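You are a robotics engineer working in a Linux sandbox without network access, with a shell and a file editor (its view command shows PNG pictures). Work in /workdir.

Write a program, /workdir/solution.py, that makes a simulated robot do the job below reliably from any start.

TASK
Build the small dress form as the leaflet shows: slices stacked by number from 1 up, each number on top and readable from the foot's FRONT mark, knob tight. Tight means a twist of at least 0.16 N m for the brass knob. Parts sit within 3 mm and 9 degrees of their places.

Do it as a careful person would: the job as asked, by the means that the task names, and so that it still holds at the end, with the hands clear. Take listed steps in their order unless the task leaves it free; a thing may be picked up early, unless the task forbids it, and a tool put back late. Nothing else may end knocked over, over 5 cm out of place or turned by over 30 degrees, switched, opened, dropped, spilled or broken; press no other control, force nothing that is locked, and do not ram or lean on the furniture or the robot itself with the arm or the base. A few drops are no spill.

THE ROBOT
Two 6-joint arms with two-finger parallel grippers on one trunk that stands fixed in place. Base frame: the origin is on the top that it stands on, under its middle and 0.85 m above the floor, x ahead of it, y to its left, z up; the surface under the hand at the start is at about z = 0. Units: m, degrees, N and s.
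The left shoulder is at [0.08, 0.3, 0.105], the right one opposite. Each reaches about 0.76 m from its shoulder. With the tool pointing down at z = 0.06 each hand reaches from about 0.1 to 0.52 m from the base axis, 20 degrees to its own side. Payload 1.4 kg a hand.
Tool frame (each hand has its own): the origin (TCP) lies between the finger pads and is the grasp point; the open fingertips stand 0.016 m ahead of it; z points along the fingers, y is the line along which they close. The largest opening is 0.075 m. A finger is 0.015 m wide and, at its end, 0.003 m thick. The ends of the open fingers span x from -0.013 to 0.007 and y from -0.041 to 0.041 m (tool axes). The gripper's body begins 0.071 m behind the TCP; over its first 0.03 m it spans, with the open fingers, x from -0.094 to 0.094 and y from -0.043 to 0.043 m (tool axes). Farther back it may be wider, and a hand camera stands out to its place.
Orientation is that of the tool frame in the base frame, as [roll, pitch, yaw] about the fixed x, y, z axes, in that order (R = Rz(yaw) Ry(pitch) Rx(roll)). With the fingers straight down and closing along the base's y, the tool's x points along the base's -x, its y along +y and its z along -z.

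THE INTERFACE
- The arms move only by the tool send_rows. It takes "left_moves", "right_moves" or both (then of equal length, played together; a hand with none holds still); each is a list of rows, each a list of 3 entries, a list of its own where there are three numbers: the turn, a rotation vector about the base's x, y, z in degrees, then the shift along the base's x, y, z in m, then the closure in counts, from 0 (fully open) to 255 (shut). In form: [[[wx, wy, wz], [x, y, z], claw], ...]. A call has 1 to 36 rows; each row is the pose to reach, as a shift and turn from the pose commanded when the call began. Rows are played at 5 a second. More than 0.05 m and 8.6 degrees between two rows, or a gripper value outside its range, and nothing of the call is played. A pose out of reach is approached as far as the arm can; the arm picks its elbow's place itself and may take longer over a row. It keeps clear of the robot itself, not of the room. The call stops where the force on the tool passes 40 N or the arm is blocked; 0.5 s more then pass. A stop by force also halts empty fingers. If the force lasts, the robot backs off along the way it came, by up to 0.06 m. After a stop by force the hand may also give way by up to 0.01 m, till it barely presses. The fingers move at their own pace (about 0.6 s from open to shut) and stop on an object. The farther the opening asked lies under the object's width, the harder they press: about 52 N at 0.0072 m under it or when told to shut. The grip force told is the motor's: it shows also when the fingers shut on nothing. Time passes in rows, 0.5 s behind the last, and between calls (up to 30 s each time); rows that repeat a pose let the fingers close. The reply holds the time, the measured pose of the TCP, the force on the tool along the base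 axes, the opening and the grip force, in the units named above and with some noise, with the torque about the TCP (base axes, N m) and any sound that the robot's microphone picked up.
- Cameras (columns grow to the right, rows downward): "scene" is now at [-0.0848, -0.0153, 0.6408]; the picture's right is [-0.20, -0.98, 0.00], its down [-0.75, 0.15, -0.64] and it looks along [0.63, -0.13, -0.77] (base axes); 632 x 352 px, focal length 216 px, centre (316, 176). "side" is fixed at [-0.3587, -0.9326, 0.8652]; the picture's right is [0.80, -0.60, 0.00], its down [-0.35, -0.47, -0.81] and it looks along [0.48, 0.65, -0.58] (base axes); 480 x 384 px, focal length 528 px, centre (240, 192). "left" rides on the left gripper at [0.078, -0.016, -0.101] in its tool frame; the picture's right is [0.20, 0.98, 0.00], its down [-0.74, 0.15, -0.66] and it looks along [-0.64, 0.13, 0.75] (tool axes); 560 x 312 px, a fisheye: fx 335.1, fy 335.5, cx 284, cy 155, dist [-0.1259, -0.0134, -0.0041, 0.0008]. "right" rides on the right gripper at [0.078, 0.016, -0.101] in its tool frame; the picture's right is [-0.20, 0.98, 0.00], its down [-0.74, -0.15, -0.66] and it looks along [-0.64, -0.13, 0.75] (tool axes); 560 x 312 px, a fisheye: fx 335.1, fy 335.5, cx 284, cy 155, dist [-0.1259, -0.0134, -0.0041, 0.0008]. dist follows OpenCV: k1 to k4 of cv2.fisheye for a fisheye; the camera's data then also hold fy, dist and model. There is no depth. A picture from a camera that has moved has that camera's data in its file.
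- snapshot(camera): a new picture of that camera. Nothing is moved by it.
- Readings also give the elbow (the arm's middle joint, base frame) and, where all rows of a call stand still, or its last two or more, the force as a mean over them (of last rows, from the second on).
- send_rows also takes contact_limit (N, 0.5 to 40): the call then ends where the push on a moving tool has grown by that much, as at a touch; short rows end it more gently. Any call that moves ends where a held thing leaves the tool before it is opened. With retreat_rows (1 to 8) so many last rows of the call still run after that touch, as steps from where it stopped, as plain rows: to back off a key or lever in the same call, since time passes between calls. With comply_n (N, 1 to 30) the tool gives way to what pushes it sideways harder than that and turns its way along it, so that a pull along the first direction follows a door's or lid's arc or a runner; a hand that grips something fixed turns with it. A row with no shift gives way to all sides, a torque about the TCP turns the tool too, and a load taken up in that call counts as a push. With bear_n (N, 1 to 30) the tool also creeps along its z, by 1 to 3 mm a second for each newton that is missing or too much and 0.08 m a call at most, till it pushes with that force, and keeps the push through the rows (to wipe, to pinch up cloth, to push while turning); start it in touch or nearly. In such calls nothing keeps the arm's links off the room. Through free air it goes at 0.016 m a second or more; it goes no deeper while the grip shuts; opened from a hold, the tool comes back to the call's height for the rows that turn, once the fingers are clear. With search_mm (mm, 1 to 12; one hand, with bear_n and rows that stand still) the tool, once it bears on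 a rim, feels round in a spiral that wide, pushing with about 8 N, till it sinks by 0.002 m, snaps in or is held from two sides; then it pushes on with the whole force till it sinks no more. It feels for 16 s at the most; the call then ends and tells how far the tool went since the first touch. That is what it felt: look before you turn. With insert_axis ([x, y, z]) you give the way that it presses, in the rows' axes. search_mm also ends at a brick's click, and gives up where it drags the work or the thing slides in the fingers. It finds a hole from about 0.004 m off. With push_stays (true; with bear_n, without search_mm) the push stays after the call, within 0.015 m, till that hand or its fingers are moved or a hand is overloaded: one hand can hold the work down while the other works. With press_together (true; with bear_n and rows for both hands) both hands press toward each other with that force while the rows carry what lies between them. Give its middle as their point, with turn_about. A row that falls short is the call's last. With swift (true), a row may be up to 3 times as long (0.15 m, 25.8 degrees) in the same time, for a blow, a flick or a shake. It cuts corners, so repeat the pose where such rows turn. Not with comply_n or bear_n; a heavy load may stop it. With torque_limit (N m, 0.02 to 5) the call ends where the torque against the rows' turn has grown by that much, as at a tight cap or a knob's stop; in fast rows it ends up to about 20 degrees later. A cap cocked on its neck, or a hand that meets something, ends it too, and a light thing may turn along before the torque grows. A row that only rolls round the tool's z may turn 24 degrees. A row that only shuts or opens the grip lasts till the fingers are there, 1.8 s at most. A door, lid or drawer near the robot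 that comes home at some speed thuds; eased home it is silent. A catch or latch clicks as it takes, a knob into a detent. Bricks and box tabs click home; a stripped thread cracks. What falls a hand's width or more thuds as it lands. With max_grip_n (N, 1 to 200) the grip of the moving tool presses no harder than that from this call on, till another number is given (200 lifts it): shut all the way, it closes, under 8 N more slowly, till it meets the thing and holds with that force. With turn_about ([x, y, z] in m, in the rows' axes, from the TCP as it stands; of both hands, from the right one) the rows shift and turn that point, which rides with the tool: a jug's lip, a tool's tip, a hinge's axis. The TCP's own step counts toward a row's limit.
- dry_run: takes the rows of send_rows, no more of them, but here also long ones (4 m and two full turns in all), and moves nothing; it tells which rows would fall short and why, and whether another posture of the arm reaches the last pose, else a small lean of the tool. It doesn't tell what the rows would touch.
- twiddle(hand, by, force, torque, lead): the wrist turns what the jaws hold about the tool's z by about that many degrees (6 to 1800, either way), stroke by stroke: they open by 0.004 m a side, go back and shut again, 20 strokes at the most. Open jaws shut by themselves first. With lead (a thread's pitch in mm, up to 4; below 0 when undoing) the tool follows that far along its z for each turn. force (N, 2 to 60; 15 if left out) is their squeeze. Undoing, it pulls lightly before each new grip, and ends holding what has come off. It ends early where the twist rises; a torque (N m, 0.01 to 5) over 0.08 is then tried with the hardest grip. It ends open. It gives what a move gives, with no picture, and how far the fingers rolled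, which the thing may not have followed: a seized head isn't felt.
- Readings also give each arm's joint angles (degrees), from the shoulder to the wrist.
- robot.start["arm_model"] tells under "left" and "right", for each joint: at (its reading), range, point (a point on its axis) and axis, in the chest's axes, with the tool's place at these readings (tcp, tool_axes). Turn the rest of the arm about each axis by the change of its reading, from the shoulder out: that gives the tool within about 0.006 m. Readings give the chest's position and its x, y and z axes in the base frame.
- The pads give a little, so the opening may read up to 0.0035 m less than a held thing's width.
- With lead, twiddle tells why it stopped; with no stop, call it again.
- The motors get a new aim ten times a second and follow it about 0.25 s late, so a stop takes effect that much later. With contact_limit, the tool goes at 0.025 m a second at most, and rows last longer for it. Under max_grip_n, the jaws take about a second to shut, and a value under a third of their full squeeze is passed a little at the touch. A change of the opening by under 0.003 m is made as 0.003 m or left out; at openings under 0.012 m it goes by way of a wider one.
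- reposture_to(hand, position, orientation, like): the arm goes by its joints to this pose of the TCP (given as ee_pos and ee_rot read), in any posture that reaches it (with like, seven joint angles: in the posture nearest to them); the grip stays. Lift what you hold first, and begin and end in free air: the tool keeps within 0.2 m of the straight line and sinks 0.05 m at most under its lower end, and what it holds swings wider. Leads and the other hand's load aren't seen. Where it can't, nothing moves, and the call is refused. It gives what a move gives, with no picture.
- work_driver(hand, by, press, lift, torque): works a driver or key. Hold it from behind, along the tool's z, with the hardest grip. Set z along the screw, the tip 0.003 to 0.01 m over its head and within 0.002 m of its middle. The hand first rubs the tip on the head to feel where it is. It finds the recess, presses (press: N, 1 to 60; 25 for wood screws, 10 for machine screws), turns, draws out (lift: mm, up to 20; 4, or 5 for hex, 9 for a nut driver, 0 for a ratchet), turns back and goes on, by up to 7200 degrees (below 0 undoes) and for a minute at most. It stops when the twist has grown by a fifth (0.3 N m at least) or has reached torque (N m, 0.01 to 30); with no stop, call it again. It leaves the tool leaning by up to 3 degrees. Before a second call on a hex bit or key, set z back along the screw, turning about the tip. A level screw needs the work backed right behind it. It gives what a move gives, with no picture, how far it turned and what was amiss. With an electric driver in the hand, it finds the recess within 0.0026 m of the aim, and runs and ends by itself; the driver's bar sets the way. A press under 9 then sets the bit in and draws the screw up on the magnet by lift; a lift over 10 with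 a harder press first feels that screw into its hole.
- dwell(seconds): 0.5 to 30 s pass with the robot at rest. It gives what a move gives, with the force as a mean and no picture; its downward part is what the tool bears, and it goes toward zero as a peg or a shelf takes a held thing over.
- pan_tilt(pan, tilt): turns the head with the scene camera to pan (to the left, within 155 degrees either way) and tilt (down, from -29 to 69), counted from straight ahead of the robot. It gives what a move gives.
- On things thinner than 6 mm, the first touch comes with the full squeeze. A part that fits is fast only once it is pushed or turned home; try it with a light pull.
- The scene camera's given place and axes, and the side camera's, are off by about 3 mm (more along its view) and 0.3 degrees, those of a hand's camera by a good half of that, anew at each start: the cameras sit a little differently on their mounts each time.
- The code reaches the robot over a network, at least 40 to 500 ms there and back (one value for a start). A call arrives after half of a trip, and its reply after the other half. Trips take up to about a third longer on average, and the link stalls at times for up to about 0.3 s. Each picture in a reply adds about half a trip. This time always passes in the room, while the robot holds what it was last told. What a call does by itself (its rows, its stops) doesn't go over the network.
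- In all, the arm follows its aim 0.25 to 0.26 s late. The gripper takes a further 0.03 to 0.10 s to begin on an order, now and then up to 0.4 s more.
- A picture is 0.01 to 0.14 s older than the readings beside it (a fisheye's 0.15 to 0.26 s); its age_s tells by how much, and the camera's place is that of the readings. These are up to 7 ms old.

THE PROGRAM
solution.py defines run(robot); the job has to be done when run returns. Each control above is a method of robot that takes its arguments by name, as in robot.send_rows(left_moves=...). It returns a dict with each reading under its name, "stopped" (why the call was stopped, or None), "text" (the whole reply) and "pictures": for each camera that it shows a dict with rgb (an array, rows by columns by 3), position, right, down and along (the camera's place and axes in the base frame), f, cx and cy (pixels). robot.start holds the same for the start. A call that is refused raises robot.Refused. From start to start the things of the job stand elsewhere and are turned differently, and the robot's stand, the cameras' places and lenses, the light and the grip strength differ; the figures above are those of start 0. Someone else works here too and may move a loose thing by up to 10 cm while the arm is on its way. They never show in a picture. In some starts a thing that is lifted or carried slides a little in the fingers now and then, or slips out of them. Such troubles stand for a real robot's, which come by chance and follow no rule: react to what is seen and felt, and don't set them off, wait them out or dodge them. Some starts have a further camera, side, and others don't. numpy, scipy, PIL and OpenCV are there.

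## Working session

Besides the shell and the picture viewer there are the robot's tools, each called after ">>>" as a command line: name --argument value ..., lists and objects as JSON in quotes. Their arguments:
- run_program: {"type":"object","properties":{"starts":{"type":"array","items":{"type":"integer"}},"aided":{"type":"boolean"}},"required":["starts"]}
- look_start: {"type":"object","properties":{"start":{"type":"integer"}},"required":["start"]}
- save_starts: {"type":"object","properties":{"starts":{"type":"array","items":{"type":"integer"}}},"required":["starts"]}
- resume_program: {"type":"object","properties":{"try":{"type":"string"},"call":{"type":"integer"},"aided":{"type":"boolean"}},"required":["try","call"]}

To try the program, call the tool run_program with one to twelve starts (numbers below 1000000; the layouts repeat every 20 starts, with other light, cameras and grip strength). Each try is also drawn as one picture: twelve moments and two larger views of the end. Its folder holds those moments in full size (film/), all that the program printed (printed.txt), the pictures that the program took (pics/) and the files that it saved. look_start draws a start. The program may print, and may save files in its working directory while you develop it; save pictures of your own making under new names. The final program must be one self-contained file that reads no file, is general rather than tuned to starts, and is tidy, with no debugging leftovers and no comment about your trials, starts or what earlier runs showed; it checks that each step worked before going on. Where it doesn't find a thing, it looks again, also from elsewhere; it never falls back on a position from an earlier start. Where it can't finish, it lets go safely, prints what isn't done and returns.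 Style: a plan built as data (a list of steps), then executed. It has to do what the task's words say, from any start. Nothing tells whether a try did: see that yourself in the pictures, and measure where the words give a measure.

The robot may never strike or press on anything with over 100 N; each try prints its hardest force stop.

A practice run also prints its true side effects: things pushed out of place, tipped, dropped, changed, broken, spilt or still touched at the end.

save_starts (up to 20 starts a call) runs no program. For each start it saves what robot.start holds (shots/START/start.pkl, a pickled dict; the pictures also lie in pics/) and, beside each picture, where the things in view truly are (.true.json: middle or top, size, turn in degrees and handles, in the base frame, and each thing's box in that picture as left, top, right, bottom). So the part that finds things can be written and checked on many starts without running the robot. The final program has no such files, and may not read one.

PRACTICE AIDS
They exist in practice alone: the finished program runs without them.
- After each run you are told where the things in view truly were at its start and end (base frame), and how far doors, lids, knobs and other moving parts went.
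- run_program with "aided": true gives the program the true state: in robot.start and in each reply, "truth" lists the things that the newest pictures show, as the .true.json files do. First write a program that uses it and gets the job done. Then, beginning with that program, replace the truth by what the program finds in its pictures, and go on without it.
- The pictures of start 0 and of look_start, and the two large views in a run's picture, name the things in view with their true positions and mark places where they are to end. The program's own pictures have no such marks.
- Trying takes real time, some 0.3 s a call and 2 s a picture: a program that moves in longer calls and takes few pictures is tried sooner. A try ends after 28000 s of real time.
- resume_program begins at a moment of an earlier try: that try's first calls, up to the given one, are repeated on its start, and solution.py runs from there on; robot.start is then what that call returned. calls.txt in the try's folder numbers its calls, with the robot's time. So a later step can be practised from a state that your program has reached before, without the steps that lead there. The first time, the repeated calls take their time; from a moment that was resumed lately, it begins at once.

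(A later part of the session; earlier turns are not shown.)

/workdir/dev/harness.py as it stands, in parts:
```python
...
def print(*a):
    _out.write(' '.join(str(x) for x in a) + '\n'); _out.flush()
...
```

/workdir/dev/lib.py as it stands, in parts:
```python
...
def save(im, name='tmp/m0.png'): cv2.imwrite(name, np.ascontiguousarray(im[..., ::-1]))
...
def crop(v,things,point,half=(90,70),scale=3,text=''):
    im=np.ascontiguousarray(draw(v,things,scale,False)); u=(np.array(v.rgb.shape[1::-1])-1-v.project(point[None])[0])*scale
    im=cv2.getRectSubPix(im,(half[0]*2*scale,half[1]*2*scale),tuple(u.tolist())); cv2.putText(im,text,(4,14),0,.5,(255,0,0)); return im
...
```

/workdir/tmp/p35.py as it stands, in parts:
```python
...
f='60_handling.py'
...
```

>>> run_program --starts '[540,541,543,544,547,548,552,555,556,557]' --aided false

```text
start 540: the program ran to its end; ended at 4240 s after 1326 calls; force stops 0; side effects: none; picture: runs/037_start540/film.png
truly, at the start (base frame, m): dress form foot middle [0.285, -0.02, 0.018], turned -90.0 degrees; square spine middle [0.39, -0.427, 0.142], turned -90.0 degrees; thick column middle [0.422, -0.221, 0.023], turned -108.0 degrees; oval hem plate middle [0.305, -0.347, 0.013], turned -90.0 degrees; plywood slice middle [0.294, 0.287, 0.014], turned -90.0 degrees; plywood slice middle [0.222, -0.414, 0.014], turned -90.0 degrees; plywood slice middle [0.377, 0.379, 0.014], turned -90.0 degrees; plywood slice middle [0.211, 0.185, 0.014], turned -90.0 degrees; plywood slice middle [0.222, -0.317, 0.014], turned -90.0 degrees; plywood slice middle [0.211, 0.274, 0.014], turned -90.0 degrees; plywood slice middle [0.294, 0.387, 0.014], turned -90.0 degrees; plywood slice middle [0.297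, 0.164, 0.014], turned 94.0 degrees; plywood slice middle [0.222, -0.225, 0.014], turned -90.0 degrees; plywood slice middle [0.377, 0.188, 0.014], turned -90.0 degrees; plywood slice middle [0.305, -0.234, 0.014], turned -90.0 degrees; plywood slice middle [0.211, 0.373, 0.014], turned -90.0 degrees
truly, at the end (base frame, m): dress form foot middle [0.285, -0.02, 0.018], turned -90.0 degrees; square spine middle [0.285, -0.02, 0.142], turned -2.0 degrees; thick column middle [0.285, -0.02, 0.051], turned 177.0 degrees; oval hem plate middle [0.285, -0.02, 0.07], turned 87.0 degrees; plywood slice middle [0.286, -0.02, 0.081], turned -93.0 degrees; plywood slice middle [0.287, -0.02, 0.093], turned -93.0 degrees; plywood slice middle [0.287, -0.02, 0.105], turned -93.0 degrees; plywood slice middle [0.286, -0.02, 0.116], turned -93.0 degrees; plywood slice middle [0.285, -0.02, 0.128], turned -93.0 degrees; plywood slice middle [0.285, -0.02, 0.14], turned -93.0 degrees; plywood slice middle [0.284, -0.02, 0.152], turned -93.0 degrees; plywood slice middle [0.283, -0.02, 0.164], turned -93.0 degrees; plywood slice middle [0.281, -0.019, 0.176], turned -93.0 degrees; plywood slice middle [0.283, -0.02, 0.188], turned -93.0 degrees; plywood slice middle [0.285, -0.02, 0.2], turned -93.0 degrees; plywood slice middle [0.285, -0.02, 0.212], turned -93.0 degrees
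The dress form is built and its knob is tight.

start 541: the program ran to its end; ended at 4361 s after 1375 calls; force stops 0; side effects: none; picture: runs/037_start541/film.png
truly, at the start (base frame, m): dress form foot middle [0.27, -0.027, 0.018], turned -83.0 degrees; square spine middle [0.39, -0.427, 0.142], turned -90.0 degrees; thick column middle [0.39, -0.222, 0.023], turned -90.0 degrees; oval hem plate middle [0.305, -0.347, 0.013], turned -90.0 degrees; plywood slice middle [0.305, 0.289, 0.014], turned -90.0 degrees; plywood slice middle [0.222, -0.414, 0.014], turned -90.0 degrees; plywood slice middle [0.388, 0.38, 0.014], turned -90.0 degrees; plywood slice middle [0.222, 0.187, 0.014], turned -90.0 degrees; plywood slice middle [0.222, -0.317, 0.014], turned -90.0 degrees; plywood slice middle [0.205, 0.268, 0.014], turned -13.0 degrees; plywood slice middle [0.305, 0.389, 0.014], turned -90.0 degrees; plywood slice middle [0.305, 0.185, 0.014], turned -90.0 degrees; plywood slice middle [0.222, -0.225, 0.014], turned -90.0 degrees; plywood slice middle [0.388, 0.189, 0.014], turned -90.0 degrees; plywood slice middle [0.305, -0.234, 0.014], turned -90.0 degrees; plywood slice middle [0.222, 0.374, 0.014], turned -90.0 degrees
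truly, at the end (base frame, m): dress form foot middle [0.271, -0.026, 0.018], turned -83.0 degrees; square spine middle [0.27, -0.026, 0.142], turned 4.0 degrees; thick column middle [0.271, -0.027, 0.051], turned -176.0 degrees; oval hem plate middle [0.27, -0.027, 0.07], turned 95.0 degrees; plywood slice middle [0.271, -0.026, 0.081], turned -85.0 degrees; plywood slice middle [0.272, -0.026, 0.093], turned -85.0 degrees; plywood slice middle [0.272, -0.026, 0.105], turned -85.0 degrees; plywood slice middle [0.271, -0.026, 0.116], turned -85.0 degrees; plywood slice middle [0.27, -0.026, 0.128], turned -85.0 degrees; plywood slice middle [0.27, -0.026, 0.14], turned -85.0 degrees; plywood slice middle [0.269, -0.026, 0.152], turned -85.0 degrees; plywood slice middle [0.268, -0.027, 0.164], turned -86.0 degrees; plywood slice middle [0.266, -0.027, 0.176], turned -86.0 degrees; plywood slice middle [0.268, -0.026, 0.188], turned -86.0 degrees; plywood slice middle [0.27, -0.026, 0.2], turned -86.0 degrees; plywood slice middle [0.271, -0.026, 0.212], turned -86.0 degrees
stack slice 2: no free path for the left arm
The dress form is built and its knob is tight.

start 543: the program ran to its end; ended at 4909 s after 1552 calls; force stops 0; side effects: none; picture: runs/037_start543/film.png
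truly, at the start (base frame, m): dress form foot middle [0.274, -0.038, 0.018], turned -92.0 degrees; square spine middle [0.39, -0.427, 0.142], turned -90.0 degrees; thick column middle [0.39, -0.222, 0.023], turned -90.0 degrees; oval hem plate middle [0.305, -0.347, 0.013], turned -90.0 degrees; plywood slice middle [0.305, 0.289, 0.014], turned -90.0 degrees; plywood slice middle [0.222, -0.414, 0.014], turned -90.0 degrees; plywood slice middle [0.388, 0.38, 0.014], turned -90.0 degrees; plywood slice middle [0.222, 0.187, 0.014], turned -90.0 degrees; plywood slice middle [0.222, -0.317, 0.014], turned -90.0 degrees; plywood slice middle [0.222, 0.276, 0.014], turned -90.0 degrees; plywood slice middle [0.305, 0.389, 0.014], turned -90.0 degrees; plywood slice middle [0.305, 0.185, 0.014], turned -90.0 degrees; plywood slice middle [0.227, -0.212, 0.014], turned 0.0 degrees; plywood slice middle [0.404, 0.172, 0.014], turned 64.0 degrees; plywood slice middle [0.305, -0.234, 0.014], turned -90.0 degrees; plywood slice middle [0.222, 0.374, 0.014], turned -90.0 degrees
truly, at the end (base frame, m): dress form foot middle [0.274, -0.038, 0.018], turned -93.0 degrees; square spine middle [0.274, -0.038, 0.142], turned -4.0 degrees; thick column middle [0.274, -0.038, 0.051], turned 175.0 degrees; oval hem plate middle [0.274, -0.038, 0.07], turned 85.0 degrees; plywood slice middle [0.275, -0.038, 0.081], turned -95.0 degrees; plywood slice middle [0.276, -0.039, 0.093], turned -95.0 degrees; plywood slice middle [0.276, -0.039, 0.105], turned -95.0 degrees; plywood slice middle [0.275, -0.038, 0.116], turned -95.0 degrees; plywood slice middle [0.274, -0.038, 0.128], turned -95.0 degrees; plywood slice middle [0.274, -0.038, 0.14], turned -95.0 degrees; plywood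 slice middle [0.273, -0.038, 0.152], turned -95.0 degrees; plywood slice middle [0.272, -0.038, 0.164], turned -95.0 degrees; plywood slice middle [0.27, -0.038, 0.176], turned -95.0 degrees; plywood slice middle [0.272, -0.038, 0.188], turned -95.0 degrees; plywood slice middle [0.274, -0.038, 0.2], turned -95.0 degrees; plywood slice middle [0.275, -0.038, 0.212], turned -95.0 degrees
stack slice 1: the right arm was stopped
stack slice 1: the slice 1 was not found
The dress form is built and its knob is tight.

start 544: the program ran to its end; ended at 4156 s after 1307 calls; force stops 0; side effects: none; picture: runs/037_start544/film.png
truly, at the start (base frame, m): dress form foot middle [0.271, -0.032, 0.018], turned -89.0 degrees; square spine middle [0.39, -0.427, 0.142], turned -90.0 degrees; thick column middle [0.42, -0.213, 0.023], turned -15.0 degrees; oval hem plate middle [0.305, -0.347, 0.013], turned -90.0 degrees; plywood slice middle [0.294, 0.286, 0.014], turned -91.0 degrees; plywood slice middle [0.222, -0.414, 0.014], turned -90.0 degrees; plywood slice middle [0.379, 0.375, 0.014], turned -91.0 degrees; plywood slice middle [0.208, 0.186, 0.014], turned -91.0 degrees; plywood slice middle [0.222, -0.317, 0.014], turned -90.0 degrees; plywood slice middle [0.21, 0.275, 0.014], turned -91.0 degrees; plywood slice middle [0.296, 0.386, 0.014], turned -91.0 degrees; plywood slice middle [0.291, 0.182, 0.014], turned -91.0 degrees; plywood slice middle [0.222, -0.225, 0.014], turned -90.0 degrees; plywood slice middle [0.374, 0.184, 0.014], turned -91.0 degrees; plywood slice middle [0.305, -0.234, 0.014], turned -90.0 degrees; plywood slice middle [0.213, 0.373, 0.014], turned -91.0 degrees
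truly, at the end (base frame, m): dress form foot middle [0.271, -0.032, 0.018], turned -89.0 degrees; square spine middle [0.271, -0.032, 0.142], turned -1.0 degrees; thick column middle [0.271, -0.031, 0.051], turned -89.0 degrees; oval hem plate middle [0.271, -0.031, 0.07], turned 91.0 degrees; plywood slice middle [0.272, -0.031, 0.081], turned -89.0 degrees; plywood slice middle [0.273, -0.031, 0.093], turned -89.0 degrees; plywood slice middle [0.273, -0.031, 0.105], turned -89.0 degrees; plywood slice middle [0.272, -0.031, 0.116], turned -89.0 degrees; plywood slice middle [0.271, -0.031, 0.128], turned -89.0 degrees; plywood slice middle [0.271, -0.031, 0.14], turned -89.0 degrees; plywood slice middle [0.27, -0.031, 0.152], turned -89.0 degrees; plywood slice middle [0.269, -0.031, 0.164], turned -89.0 degrees; plywood slice middle [0.267, -0.032, 0.176], turned -89.0 degrees; plywood slice middle [0.269, -0.031, 0.188], turned -89.0 degrees; plywood slice middle [0.271, -0.031, 0.2], turned -89.0 degrees; plywood slice middle [0.272, -0.031, 0.212], turned -89.0 degrees
The dress form is built and its knob is tight.

start 547: the program ran to its end; ended at 6476 s after 2020 calls; force stops 0; side effects: none; picture: runs/037_start547/film.png
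truly, at the start (base frame, m): dress form foot middle [0.272, -0.024, 0.018], turned -88.0 degrees; square spine middle [0.39, -0.427, 0.142], turned -90.0 degrees; thick column middle [0.438, -0.447, 0.02], turned 25.0 degrees; oval hem plate middle [0.305, -0.347, 0.013], turned -90.0 degrees; plywood slice middle [0.305, 0.289, 0.014], turned -90.0 degrees; plywood slice middle [0.222, -0.414, 0.014], turned -90.0 degrees; plywood slice middle [0.388, 0.38, 0.014], turned -90.0 degrees; plywood slice middle [0.222, 0.187, 0.014], turned -90.0 degrees; plywood slice middle [0.222, -0.317, 0.014], turned -90.0 degrees; plywood slice middle [0.222, 0.276, 0.014], turned -90.0 degrees; plywood slice middle [0.305, 0.389, 0.014], turned -90.0 degrees; plywood slice middle [0.305, 0.185, 0.014], turned -90.0 degrees; plywood slice middle [0.222, -0.225, 0.014], turned -90.0 degrees; plywood slice middle [0.388, 0.189, 0.014], turned -90.0 degrees; plywood slice middle [0.305, -0.234, 0.014], turned -90.0 degrees; plywood slice middle [0.222, 0.374, 0.014], turned -90.0 degrees
truly, at the end (base frame, m): dress form foot middle [0.272, -0.024, 0.018], turned -88.0 degrees; square spine middle [0.27, -0.021, 0.142], turned 2.0 degrees; thick column middle [0.272, -0.023, 0.051], turned -88.0 degrees; oval hem plate middle [0.271, -0.022, 0.07], turned 91.0 degrees; plywood slice middle [0.272, -0.022, 0.081], turned -89.0 degrees; plywood slice middle [0.273, -0.022, 0.093], turned -88.0 degrees; plywood slice middle [0.273, -0.022, 0.105], turned -88.0 degrees; plywood slice middle [0.272, -0.022, 0.116], turned -88.0 degrees; plywood slice middle [0.27, -0.021, 0.128], turned -88.0 degrees; plywood slice middle [0.27, -0.021, 0.14], turned -88.0 degrees; plywood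 slice middle [0.269, -0.021, 0.152], turned -89.0 degrees; plywood slice middle [0.268, -0.021, 0.164], turned -89.0 degrees; plywood slice middle [0.266, -0.02, 0.176], turned -89.0 degrees; plywood slice middle [0.268, -0.02, 0.188], turned -88.0 degrees; plywood slice middle [0.27, -0.02, 0.2], turned -89.0 degrees; plywood slice middle [0.271, -0.02, 0.212], turned -88.0 degrees
set_knob: the right arm was stopped
set_knob: the right arm was stopped
set_knob: the fingers did not get around the knob
set_knob: the fingers did not get around the knob
set_knob: the knob was not found
set_knob: the knob was not found
set_knob: the knob was not found
set_knob: the knob was not found
Not done: set_knob, screw, recover, check_knob

start 548: the program ran to its end; ended at 4162 s after 1317 calls; force stops 0; side effects: none; picture: runs/037_start548/film.png
truly, at the start (base frame, m): dress form foot middle [0.272, -0.021, 0.018], turned -89.0 degrees; square spine middle [0.39, -0.427, 0.142], turned -90.0 degrees; thick column middle [0.376, -0.198, 0.023], turned -49.0 degrees; oval hem plate middle [0.305, -0.347, 0.013], turned -90.0 degrees; plywood slice middle [0.305, 0.289, 0.014], turned -90.0 degrees; plywood slice middle [0.222, -0.414, 0.014], turned -90.0 degrees; plywood slice middle [0.388, 0.38, 0.014], turned -90.0 degrees; plywood slice middle [0.222, 0.187, 0.014], turned -90.0 degrees; plywood slice middle [0.222, -0.317, 0.014], turned -90.0 degrees; plywood slice middle [0.222, 0.276, 0.014], turned -90.0 degrees; plywood slice middle [0.305, 0.389, 0.014], turned -90.0 degrees; plywood slice middle [0.305, 0.185, 0.014], turned -90.0 degrees; plywood slice middle [0.222, -0.225, 0.014], turned -90.0 degrees; plywood slice middle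 [0.388, 0.189, 0.014], turned -90.0 degrees; plywood slice middle [0.305, -0.234, 0.014], turned -90.0 degrees; plywood slice middle [0.222, 0.374, 0.014], turned -90.0 degrees
truly, at the end (base frame, m): dress form foot middle [0.272, -0.021, 0.018], turned -89.0 degrees; square spine middle [0.27, -0.02, 0.142], turned 0.0 degrees; thick column middle [0.272, -0.021, 0.051], turned 89.0 degrees; oval hem plate middle [0.272, -0.021, 0.07], turned 89.0 degrees; plywood slice middle [0.272, -0.021, 0.081], turned -91.0 degrees; plywood slice middle [0.273, -0.021, 0.093], turned -91.0 degrees; plywood slice middle [0.273, -0.02, 0.105], turned -91.0 degrees; plywood slice middle [0.272, -0.02, 0.116], turned -91.0 degrees; plywood slice middle [0.27, -0.02, 0.128], turned -91.0 degrees; plywood slice middle [0.27, -0.02, 0.14], turned -91.0 degrees; plywood slice middle [0.269, -0.02, 0.152], turned -92.0 degrees; plywood slice middle [0.268, -0.02, 0.164], turned -91.0 degrees; plywood slice middle [0.266, -0.02, 0.176], turned -91.0 degrees; plywood slice middle [0.268, -0.02, 0.188], turned -91.0 degrees; plywood slice middle [0.27, -0.02, 0.2], turned -91.0 degrees; plywood slice middle [0.271, -0.02, 0.212], turned -91.0 degrees
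The dress form is built and its knob is tight.

start 552: the program ran to its end; ended at 3947 s after 1278 calls; force stops 0; side effects: none; picture: runs/037_start552/film.png
truly, at the start (base frame, m): dress form foot middle [0.276, -0.039, 0.018], turned -91.0 degrees; square spine middle [0.39, -0.427, 0.142], turned -90.0 degrees; thick column middle [0.374, -0.193, 0.023], turned -46.0 degrees; oval hem plate middle [0.305, -0.347, 0.013], turned -90.0 degrees; plywood slice middle [0.305, 0.289, 0.014], turned -90.0 degrees; plywood slice middle [0.222, -0.414, 0.014], turned -90.0 degrees; plywood slice middle [0.388, 0.38, 0.014], turned -90.0 degrees; plywood slice middle [0.222, 0.187, 0.014], turned -90.0 degrees; plywood slice middle [0.222, -0.317, 0.014], turned -90.0 degrees; plywood slice middle [0.222, 0.276, 0.014], turned -90.0 degrees; plywood slice middle [0.304, 0.403, 0.014], turned -97.0 degrees; plywood slice middle [0.305, 0.185, 0.014], turned -90.0 degrees; plywood slice middle [0.209, -0.22, 0.014], turned 10.0 degrees; plywood slice middle [0.388, 0.189, 0.014], turned -90.0 degrees; plywood slice middle [0.305, -0.234, 0.014], turned -90.0 degrees; plywood slice middle [0.222, 0.374, 0.014], turned -90.0 degrees
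truly, at the end (base frame, m): dress form foot middle [0.285, -0.025, 0.018], turned -95.0 degrees; square spine middle [0.285, -0.025, 0.142], turned -7.0 degrees; thick column middle [0.285, -0.025, 0.051], turned 83.0 degrees; oval hem plate middle [0.285, -0.025, 0.07], turned 83.0 degrees; plywood slice middle [0.286, -0.026, 0.081], turned -97.0 degrees; plywood slice middle [0.287, -0.025, 0.093], turned -97.0 degrees; plywood slice middle [0.287, -0.025, 0.105], turned -97.0 degrees; plywood slice middle [0.286, -0.025, 0.116], turned -97.0 degrees; plywood slice middle [0.285, -0.025, 0.128], turned -97.0 degrees; plywood slice middle [0.285, -0.025, 0.14], turned -97.0 degrees; plywood slice middle [0.284, -0.025, 0.152], turned -97.0 degrees; plywood slice middle [0.283, -0.025, 0.164], turned -97.0 degrees; plywood slice middle [0.281, -0.025, 0.176], turned -97.0 degrees; plywood slice middle [0.283, -0.025, 0.188], turned -97.0 degrees; plywood slice middle [0.285, -0.025, 0.2], turned -97.0 degrees; plywood slice middle [0.286, -0.025, 0.212], turned -97.0 degrees
The dress form is built and its knob is tight.

start 555: the program ran to its end; ended at 4281 s after 1351 calls; force stops 0; side effects: none; picture: runs/037_start555/film.png
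truly, at the start (base frame, m): dress form foot middle [0.271, -0.03, 0.018], turned -84.0 degrees; square spine middle [0.39, -0.427, 0.142], turned -90.0 degrees; thick column middle [0.404, -0.211, 0.023], turned -123.0 degrees; oval hem plate middle [0.305, -0.347, 0.013], turned -90.0 degrees; plywood slice middle [0.305, 0.289, 0.014], turned -90.0 degrees; plywood slice middle [0.222, -0.414, 0.014], turned -90.0 degrees; plywood slice middle [0.388, 0.38, 0.014], turned -90.0 degrees; plywood slice middle [0.222, 0.187, 0.014], turned -90.0 degrees; plywood slice middle [0.222, -0.317, 0.014], turned -90.0 degrees; plywood slice middle [0.222, 0.276, 0.014], turned -90.0 degrees; plywood slice middle [0.305, 0.389, 0.014], turned -90.0 degrees; plywood slice middle [0.305, 0.185, 0.014], turned -90.0 degrees; plywood slice middle [0.222, -0.225, 0.014], turned -90.0 degrees; plywood slice middle [0.388, 0.189, 0.014], turned -90.0 degrees; plywood slice middle [0.305, -0.234, 0.014], turned -90.0 degrees; plywood slice middle [0.222, 0.374, 0.014], turned -90.0 degrees
truly, at the end (base frame, m): dress form foot middle [0.271, -0.03, 0.018], turned -84.0 degrees; square spine middle [0.271, -0.03, 0.142], turned 3.0 degrees; thick column middle [0.271, -0.03, 0.051], turned -177.0 degrees; oval hem plate middle [0.27, -0.03, 0.07], turned 93.0 degrees; plywood slice middle [0.271, -0.03, 0.081], turned -87.0 degrees; plywood slice middle [0.272, -0.03, 0.093], turned -87.0 degrees; plywood slice middle [0.272, -0.03, 0.105], turned -87.0 degrees; plywood slice middle [0.271, -0.03, 0.116], turned -87.0 degrees; plywood slice middle [0.27, -0.03, 0.128], turned -87.0 degrees; plywood slice middle [0.27, -0.03, 0.14], turned -87.0 degrees; plywood slice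 middle [0.269, -0.03, 0.152], turned -87.0 degrees; plywood slice middle [0.268, -0.03, 0.164], turned -87.0 degrees; plywood slice middle [0.266, -0.03, 0.176], turned -87.0 degrees; plywood slice middle [0.268, -0.03, 0.188], turned -87.0 degrees; plywood slice middle [0.27, -0.03, 0.2], turned -87.0 degrees; plywood slice middle [0.271, -0.03, 0.212], turned -87.0 degrees
The dress form is built and its knob is tight.

start 556: the program ran to its end; ended at 4674 s after 1467 calls; force stops 0; side effects: none; picture: runs/037_start556/film.png
truly, at the start (base frame, m): dress form foot middle [0.276, -0.037, 0.018], turned -91.0 degrees; square spine middle [0.39, -0.427, 0.142], turned -90.0 degrees; thick column middle [0.346, -0.452, 0.023], turned 12.0 degrees; oval hem plate middle [0.305, -0.347, 0.013], turned -90.0 degrees; plywood slice middle [0.305, 0.289, 0.014], turned -90.0 degrees; plywood slice middle [0.222, -0.414, 0.014], turned -90.0 degrees; plywood slice middle [0.4, 0.38, 0.014], turned -10.0 degrees; plywood slice middle [0.222, 0.187, 0.014], turned -90.0 degrees; plywood slice middle [0.202, -0.325, 0.014], turned 0.0 degrees; plywood slice middle [0.222, 0.276, 0.014], turned -90.0 degrees; plywood slice middle [0.305, 0.389, 0.014], turned -90.0 degrees; plywood slice middle [0.305, 0.185, 0.014], turned -90.0 degrees; plywood slice middle [0.222, -0.225, 0.014], turned -90.0 degrees; plywood slice middle [0.388, 0.189, 0.014], turned -90.0 degrees; plywood slice middle [0.305, -0.234, 0.014], turned -90.0 degrees; plywood slice middle [0.212, 0.355, 0.014], turned 160.0 degrees
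truly, at the end (base frame, m): dress form foot middle [0.274, -0.03, 0.018], turned -92.0 degrees; square spine middle [0.274, -0.03, 0.142], turned -4.0 degrees; thick column middle [0.274, -0.03, 0.051], turned -94.0 degrees; oval hem plate middle [0.274, -0.03, 0.07], turned 86.0 degrees; plywood slice middle [0.275, -0.03, 0.081], turned -94.0 degrees; plywood slice middle [0.276, -0.03, 0.093], turned -94.0 degrees; plywood slice middle [0.276, -0.03, 0.105], turned -94.0 degrees; plywood slice middle [0.275, -0.03, 0.116], turned -94.0 degrees; plywood slice middle [0.274, -0.03, 0.128], turned -94.0 degrees; plywood slice middle [0.274, -0.03, 0.14], turned -94.0 degrees; plywood slice middle [0.273, -0.03, 0.152], turned -94.0 degrees; plywood slice middle [0.272, -0.03, 0.164], turned -94.0 degrees; plywood slice middle [0.27, -0.03, 0.176], turned -94.0 degrees; plywood slice middle [0.272, -0.03, 0.188], turned -94.0 degrees; plywood slice middle [0.274, -0.03, 0.2], turned -94.0 degrees; plywood slice middle [0.275, -0.03, 0.212], turned -94.0 degrees
The dress form is built and its knob is tight.

start 557: the program ran to its end; ended at 4457 s after 1363 calls; force stops 0; side effects: none; picture: runs/037_start557/film.png
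truly, at the start (base frame, m): dress form foot middle [0.279, -0.033, 0.018], turned -86.0 degrees; square spine middle [0.39, -0.427, 0.142], turned -90.0 degrees; thick column middle [0.415, -0.195, 0.023], turned -151.0 degrees; oval hem plate middle [0.305, -0.347, 0.013], turned -90.0 degrees; plywood slice middle [0.305, 0.289, 0.014], turned -90.0 degrees; plywood slice middle [0.222, -0.414, 0.014], turned -90.0 degrees; plywood slice middle [0.388, 0.38, 0.014], turned -90.0 degrees; plywood slice middle [0.222, 0.187, 0.014], turned -90.0 degrees; plywood slice middle [0.222, -0.317, 0.014], turned -90.0 degrees; plywood slice middle [0.222, 0.276, 0.014], turned -90.0 degrees; plywood slice middle [0.305, 0.389, 0.014], turned -90.0 degrees; plywood slice middle [0.305, 0.185, 0.014], turned -90.0 degrees; plywood slice middle [0.222, -0.225, 0.014], turned -90.0 degrees; plywood slice middle [0.388, 0.189, 0.014], turned -90.0 degrees; plywood slice middle [0.305, -0.234, 0.014], turned -90.0 degrees; plywood slice middle [0.222, 0.374, 0.014], turned -90.0 degrees
truly, at the end (base frame, m): dress form foot middle [0.279, -0.033, 0.018], turned -86.0 degrees; square spine middle [0.28, -0.033, 0.142], turned 3.0 degrees; thick column middle [0.28, -0.033, 0.051], turned -86.0 degrees; oval hem plate middle [0.28, -0.033, 0.07], turned 94.0 degrees; plywood slice middle [0.281, -0.033, 0.081], turned -86.0 degrees; plywood slice middle [0.282, -0.033, 0.093], turned -86.0 degrees; plywood slice middle [0.282, -0.033, 0.105], turned -86.0 degrees; plywood slice middle [0.281, -0.033, 0.116], turned -86.0 degrees; plywood slice middle [0.28, -0.033, 0.128], turned -86.0 degrees; plywood slice middle [0.28, -0.033, 0.14], turned -86.0 degrees; plywood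 slice middle [0.279, -0.033, 0.152], turned -86.0 degrees; plywood slice middle [0.278, -0.034, 0.164], turned -86.0 degrees; plywood slice middle [0.276, -0.034, 0.176], turned -86.0 degrees; plywood slice middle [0.278, -0.034, 0.188], turned -86.0 degrees; plywood slice middle [0.28, -0.034, 0.2], turned -86.0 degrees; plywood slice middle [0.281, -0.034, 0.212], turned -86.0 degrees
stack slice 7: the fingers missed the slice 7
The dress form is built and its knob is tight.
```

```bash
cd /workdir; cmp solution.py tmp/final_037.py && echo same; ls runs/037_start540/film; python - <<'E'
from PIL import Image
import glob
for s in (540,547):
    print(Image.open(f'runs/037_start{s}/film.png').size, [(f.split('/')[-1],Image.open(f).size) for f in sorted(glob.glob(f'runs/037_start{s}/film/*.png'))[-3:]])
E
```

```text
same
00_0s.png
01_78s.png
02_190s.png
03_421s.png
04_812s.png
05_1120s.png
06_1385s.png
07_1900s.png
08_2598s.png
09_3203s.png
10_3742s.png
11_4240s.png
(1280, 1000) [('09_3203s.png', (640, 400)), ('10_3742s.png', (640, 400)), ('11_4240s.png', (640, 400))]
(1280, 1000) [('09_4598s.png', (640, 400)), ('10_5396s.png', (640, 400)), ('11_6476s.png', (640, 400))]
```

View /workdir/runs/037_start547/film.png

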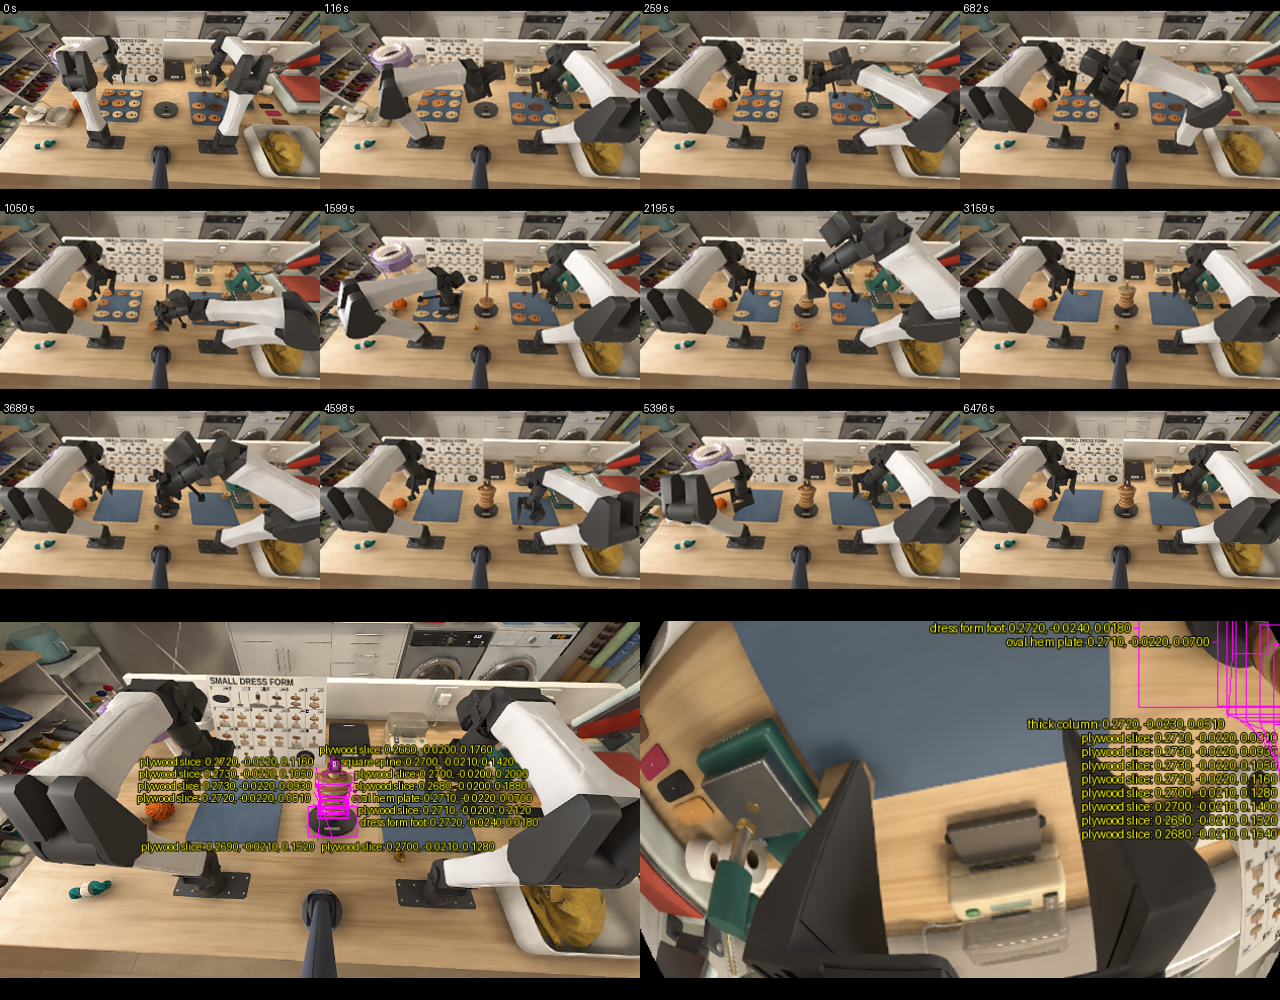

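```bash
cd /workdir; python - <<'E'
from PIL import Image, ImageDraw
import glob
S=[540,541,543,544,547,548,552,555,556,557]
W,H=384,330
a=Image.new('RGB',(W*5,H*2)); b=Image.new('RGB',(W*5,H*2))
for i,s in enumerate(S):
    f=sorted(glob.glob(f'runs/037_start{s}/film/*.png'))[-1]
    im=Image.open(f).convert('RGB').crop((200,70,456,290)).resize((W,H),Image.LANCZOS)
    ImageDraw.Draw(im).text((4,4),str(s),fill='yellow'); a.paste(im,(i%5*W,i//5*H))
    f=sorted(glob.glob(f'runs/037_start{s}/pics/*.png'),key=lambda p:int(p.split('/')[-1].split('_')[0]))[-1]
    im=Image.open(f).convert('RGB'); im=im.crop((98,0,462,312)).resize((W,H),Image.LANCZOS)
    ImageDraw.Draw(im).text((4,4),str(s)+' '+f.split('/')[-1],fill='yellow'); b.paste(im,(i%5*W,i//5*H))
a.save('tmp/end_a.png'); b.save('tmp/end_b.png')
E
for s in 543 547; do echo $s; grep -v -E 's (send_rows|snapshot)$' runs/037_start$s/calls.txt | head; done
```

```text
543
547
```

View /workdir/tmp/end_a.png

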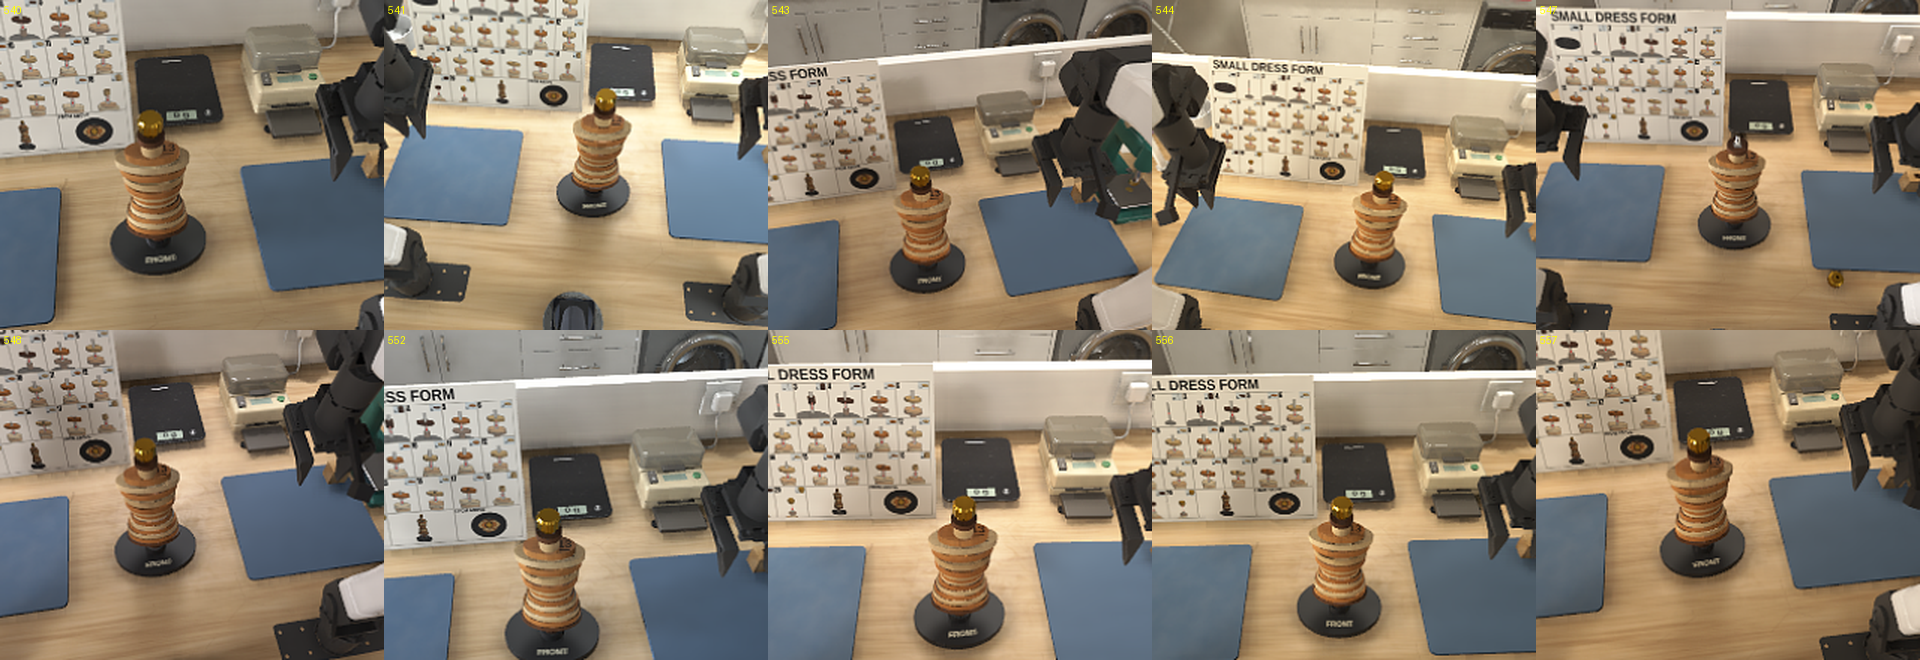

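View /workdir/tmp/end_b.png

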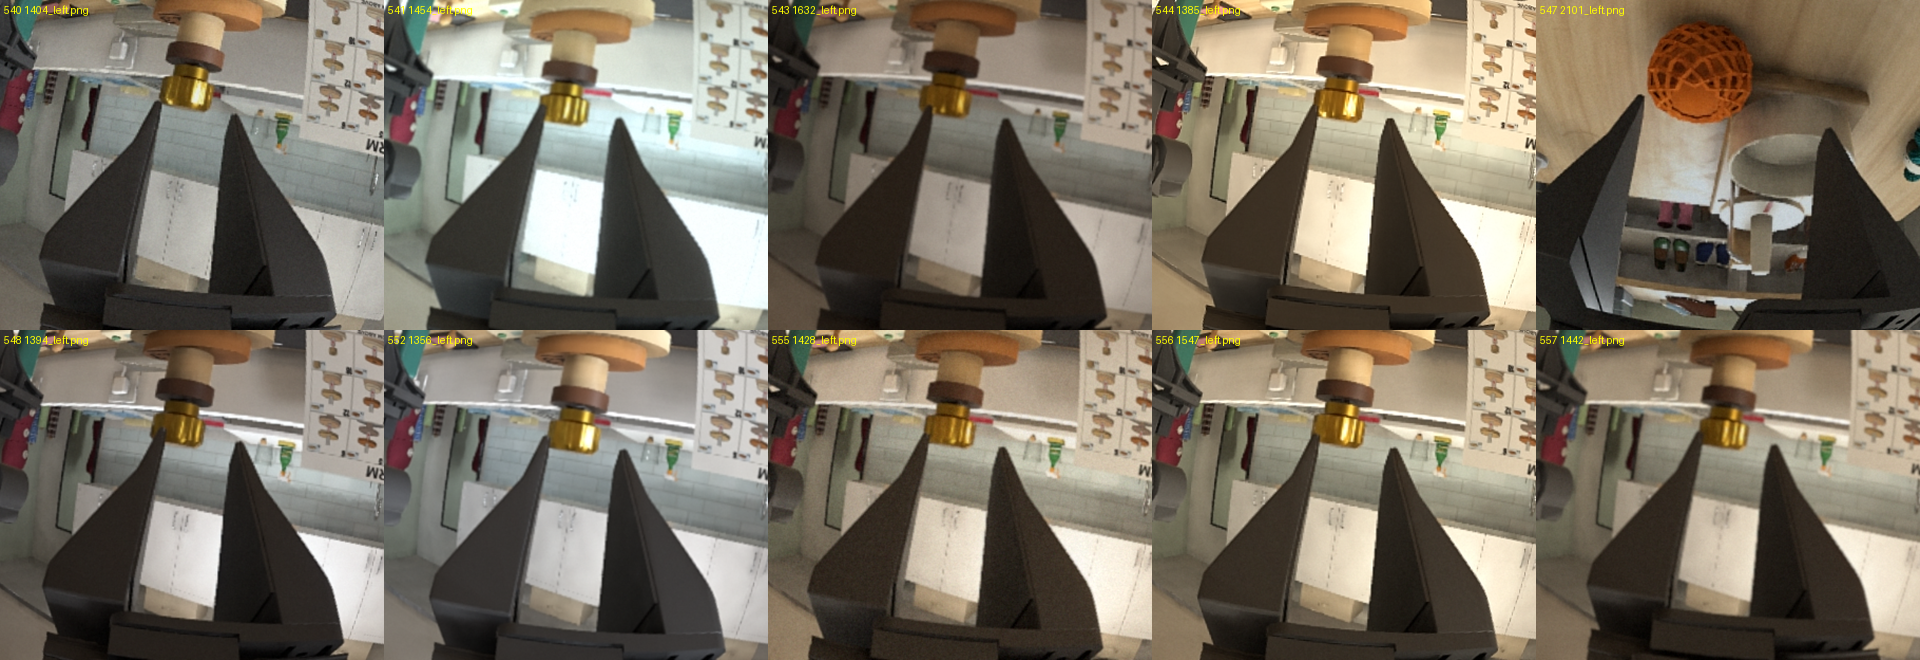

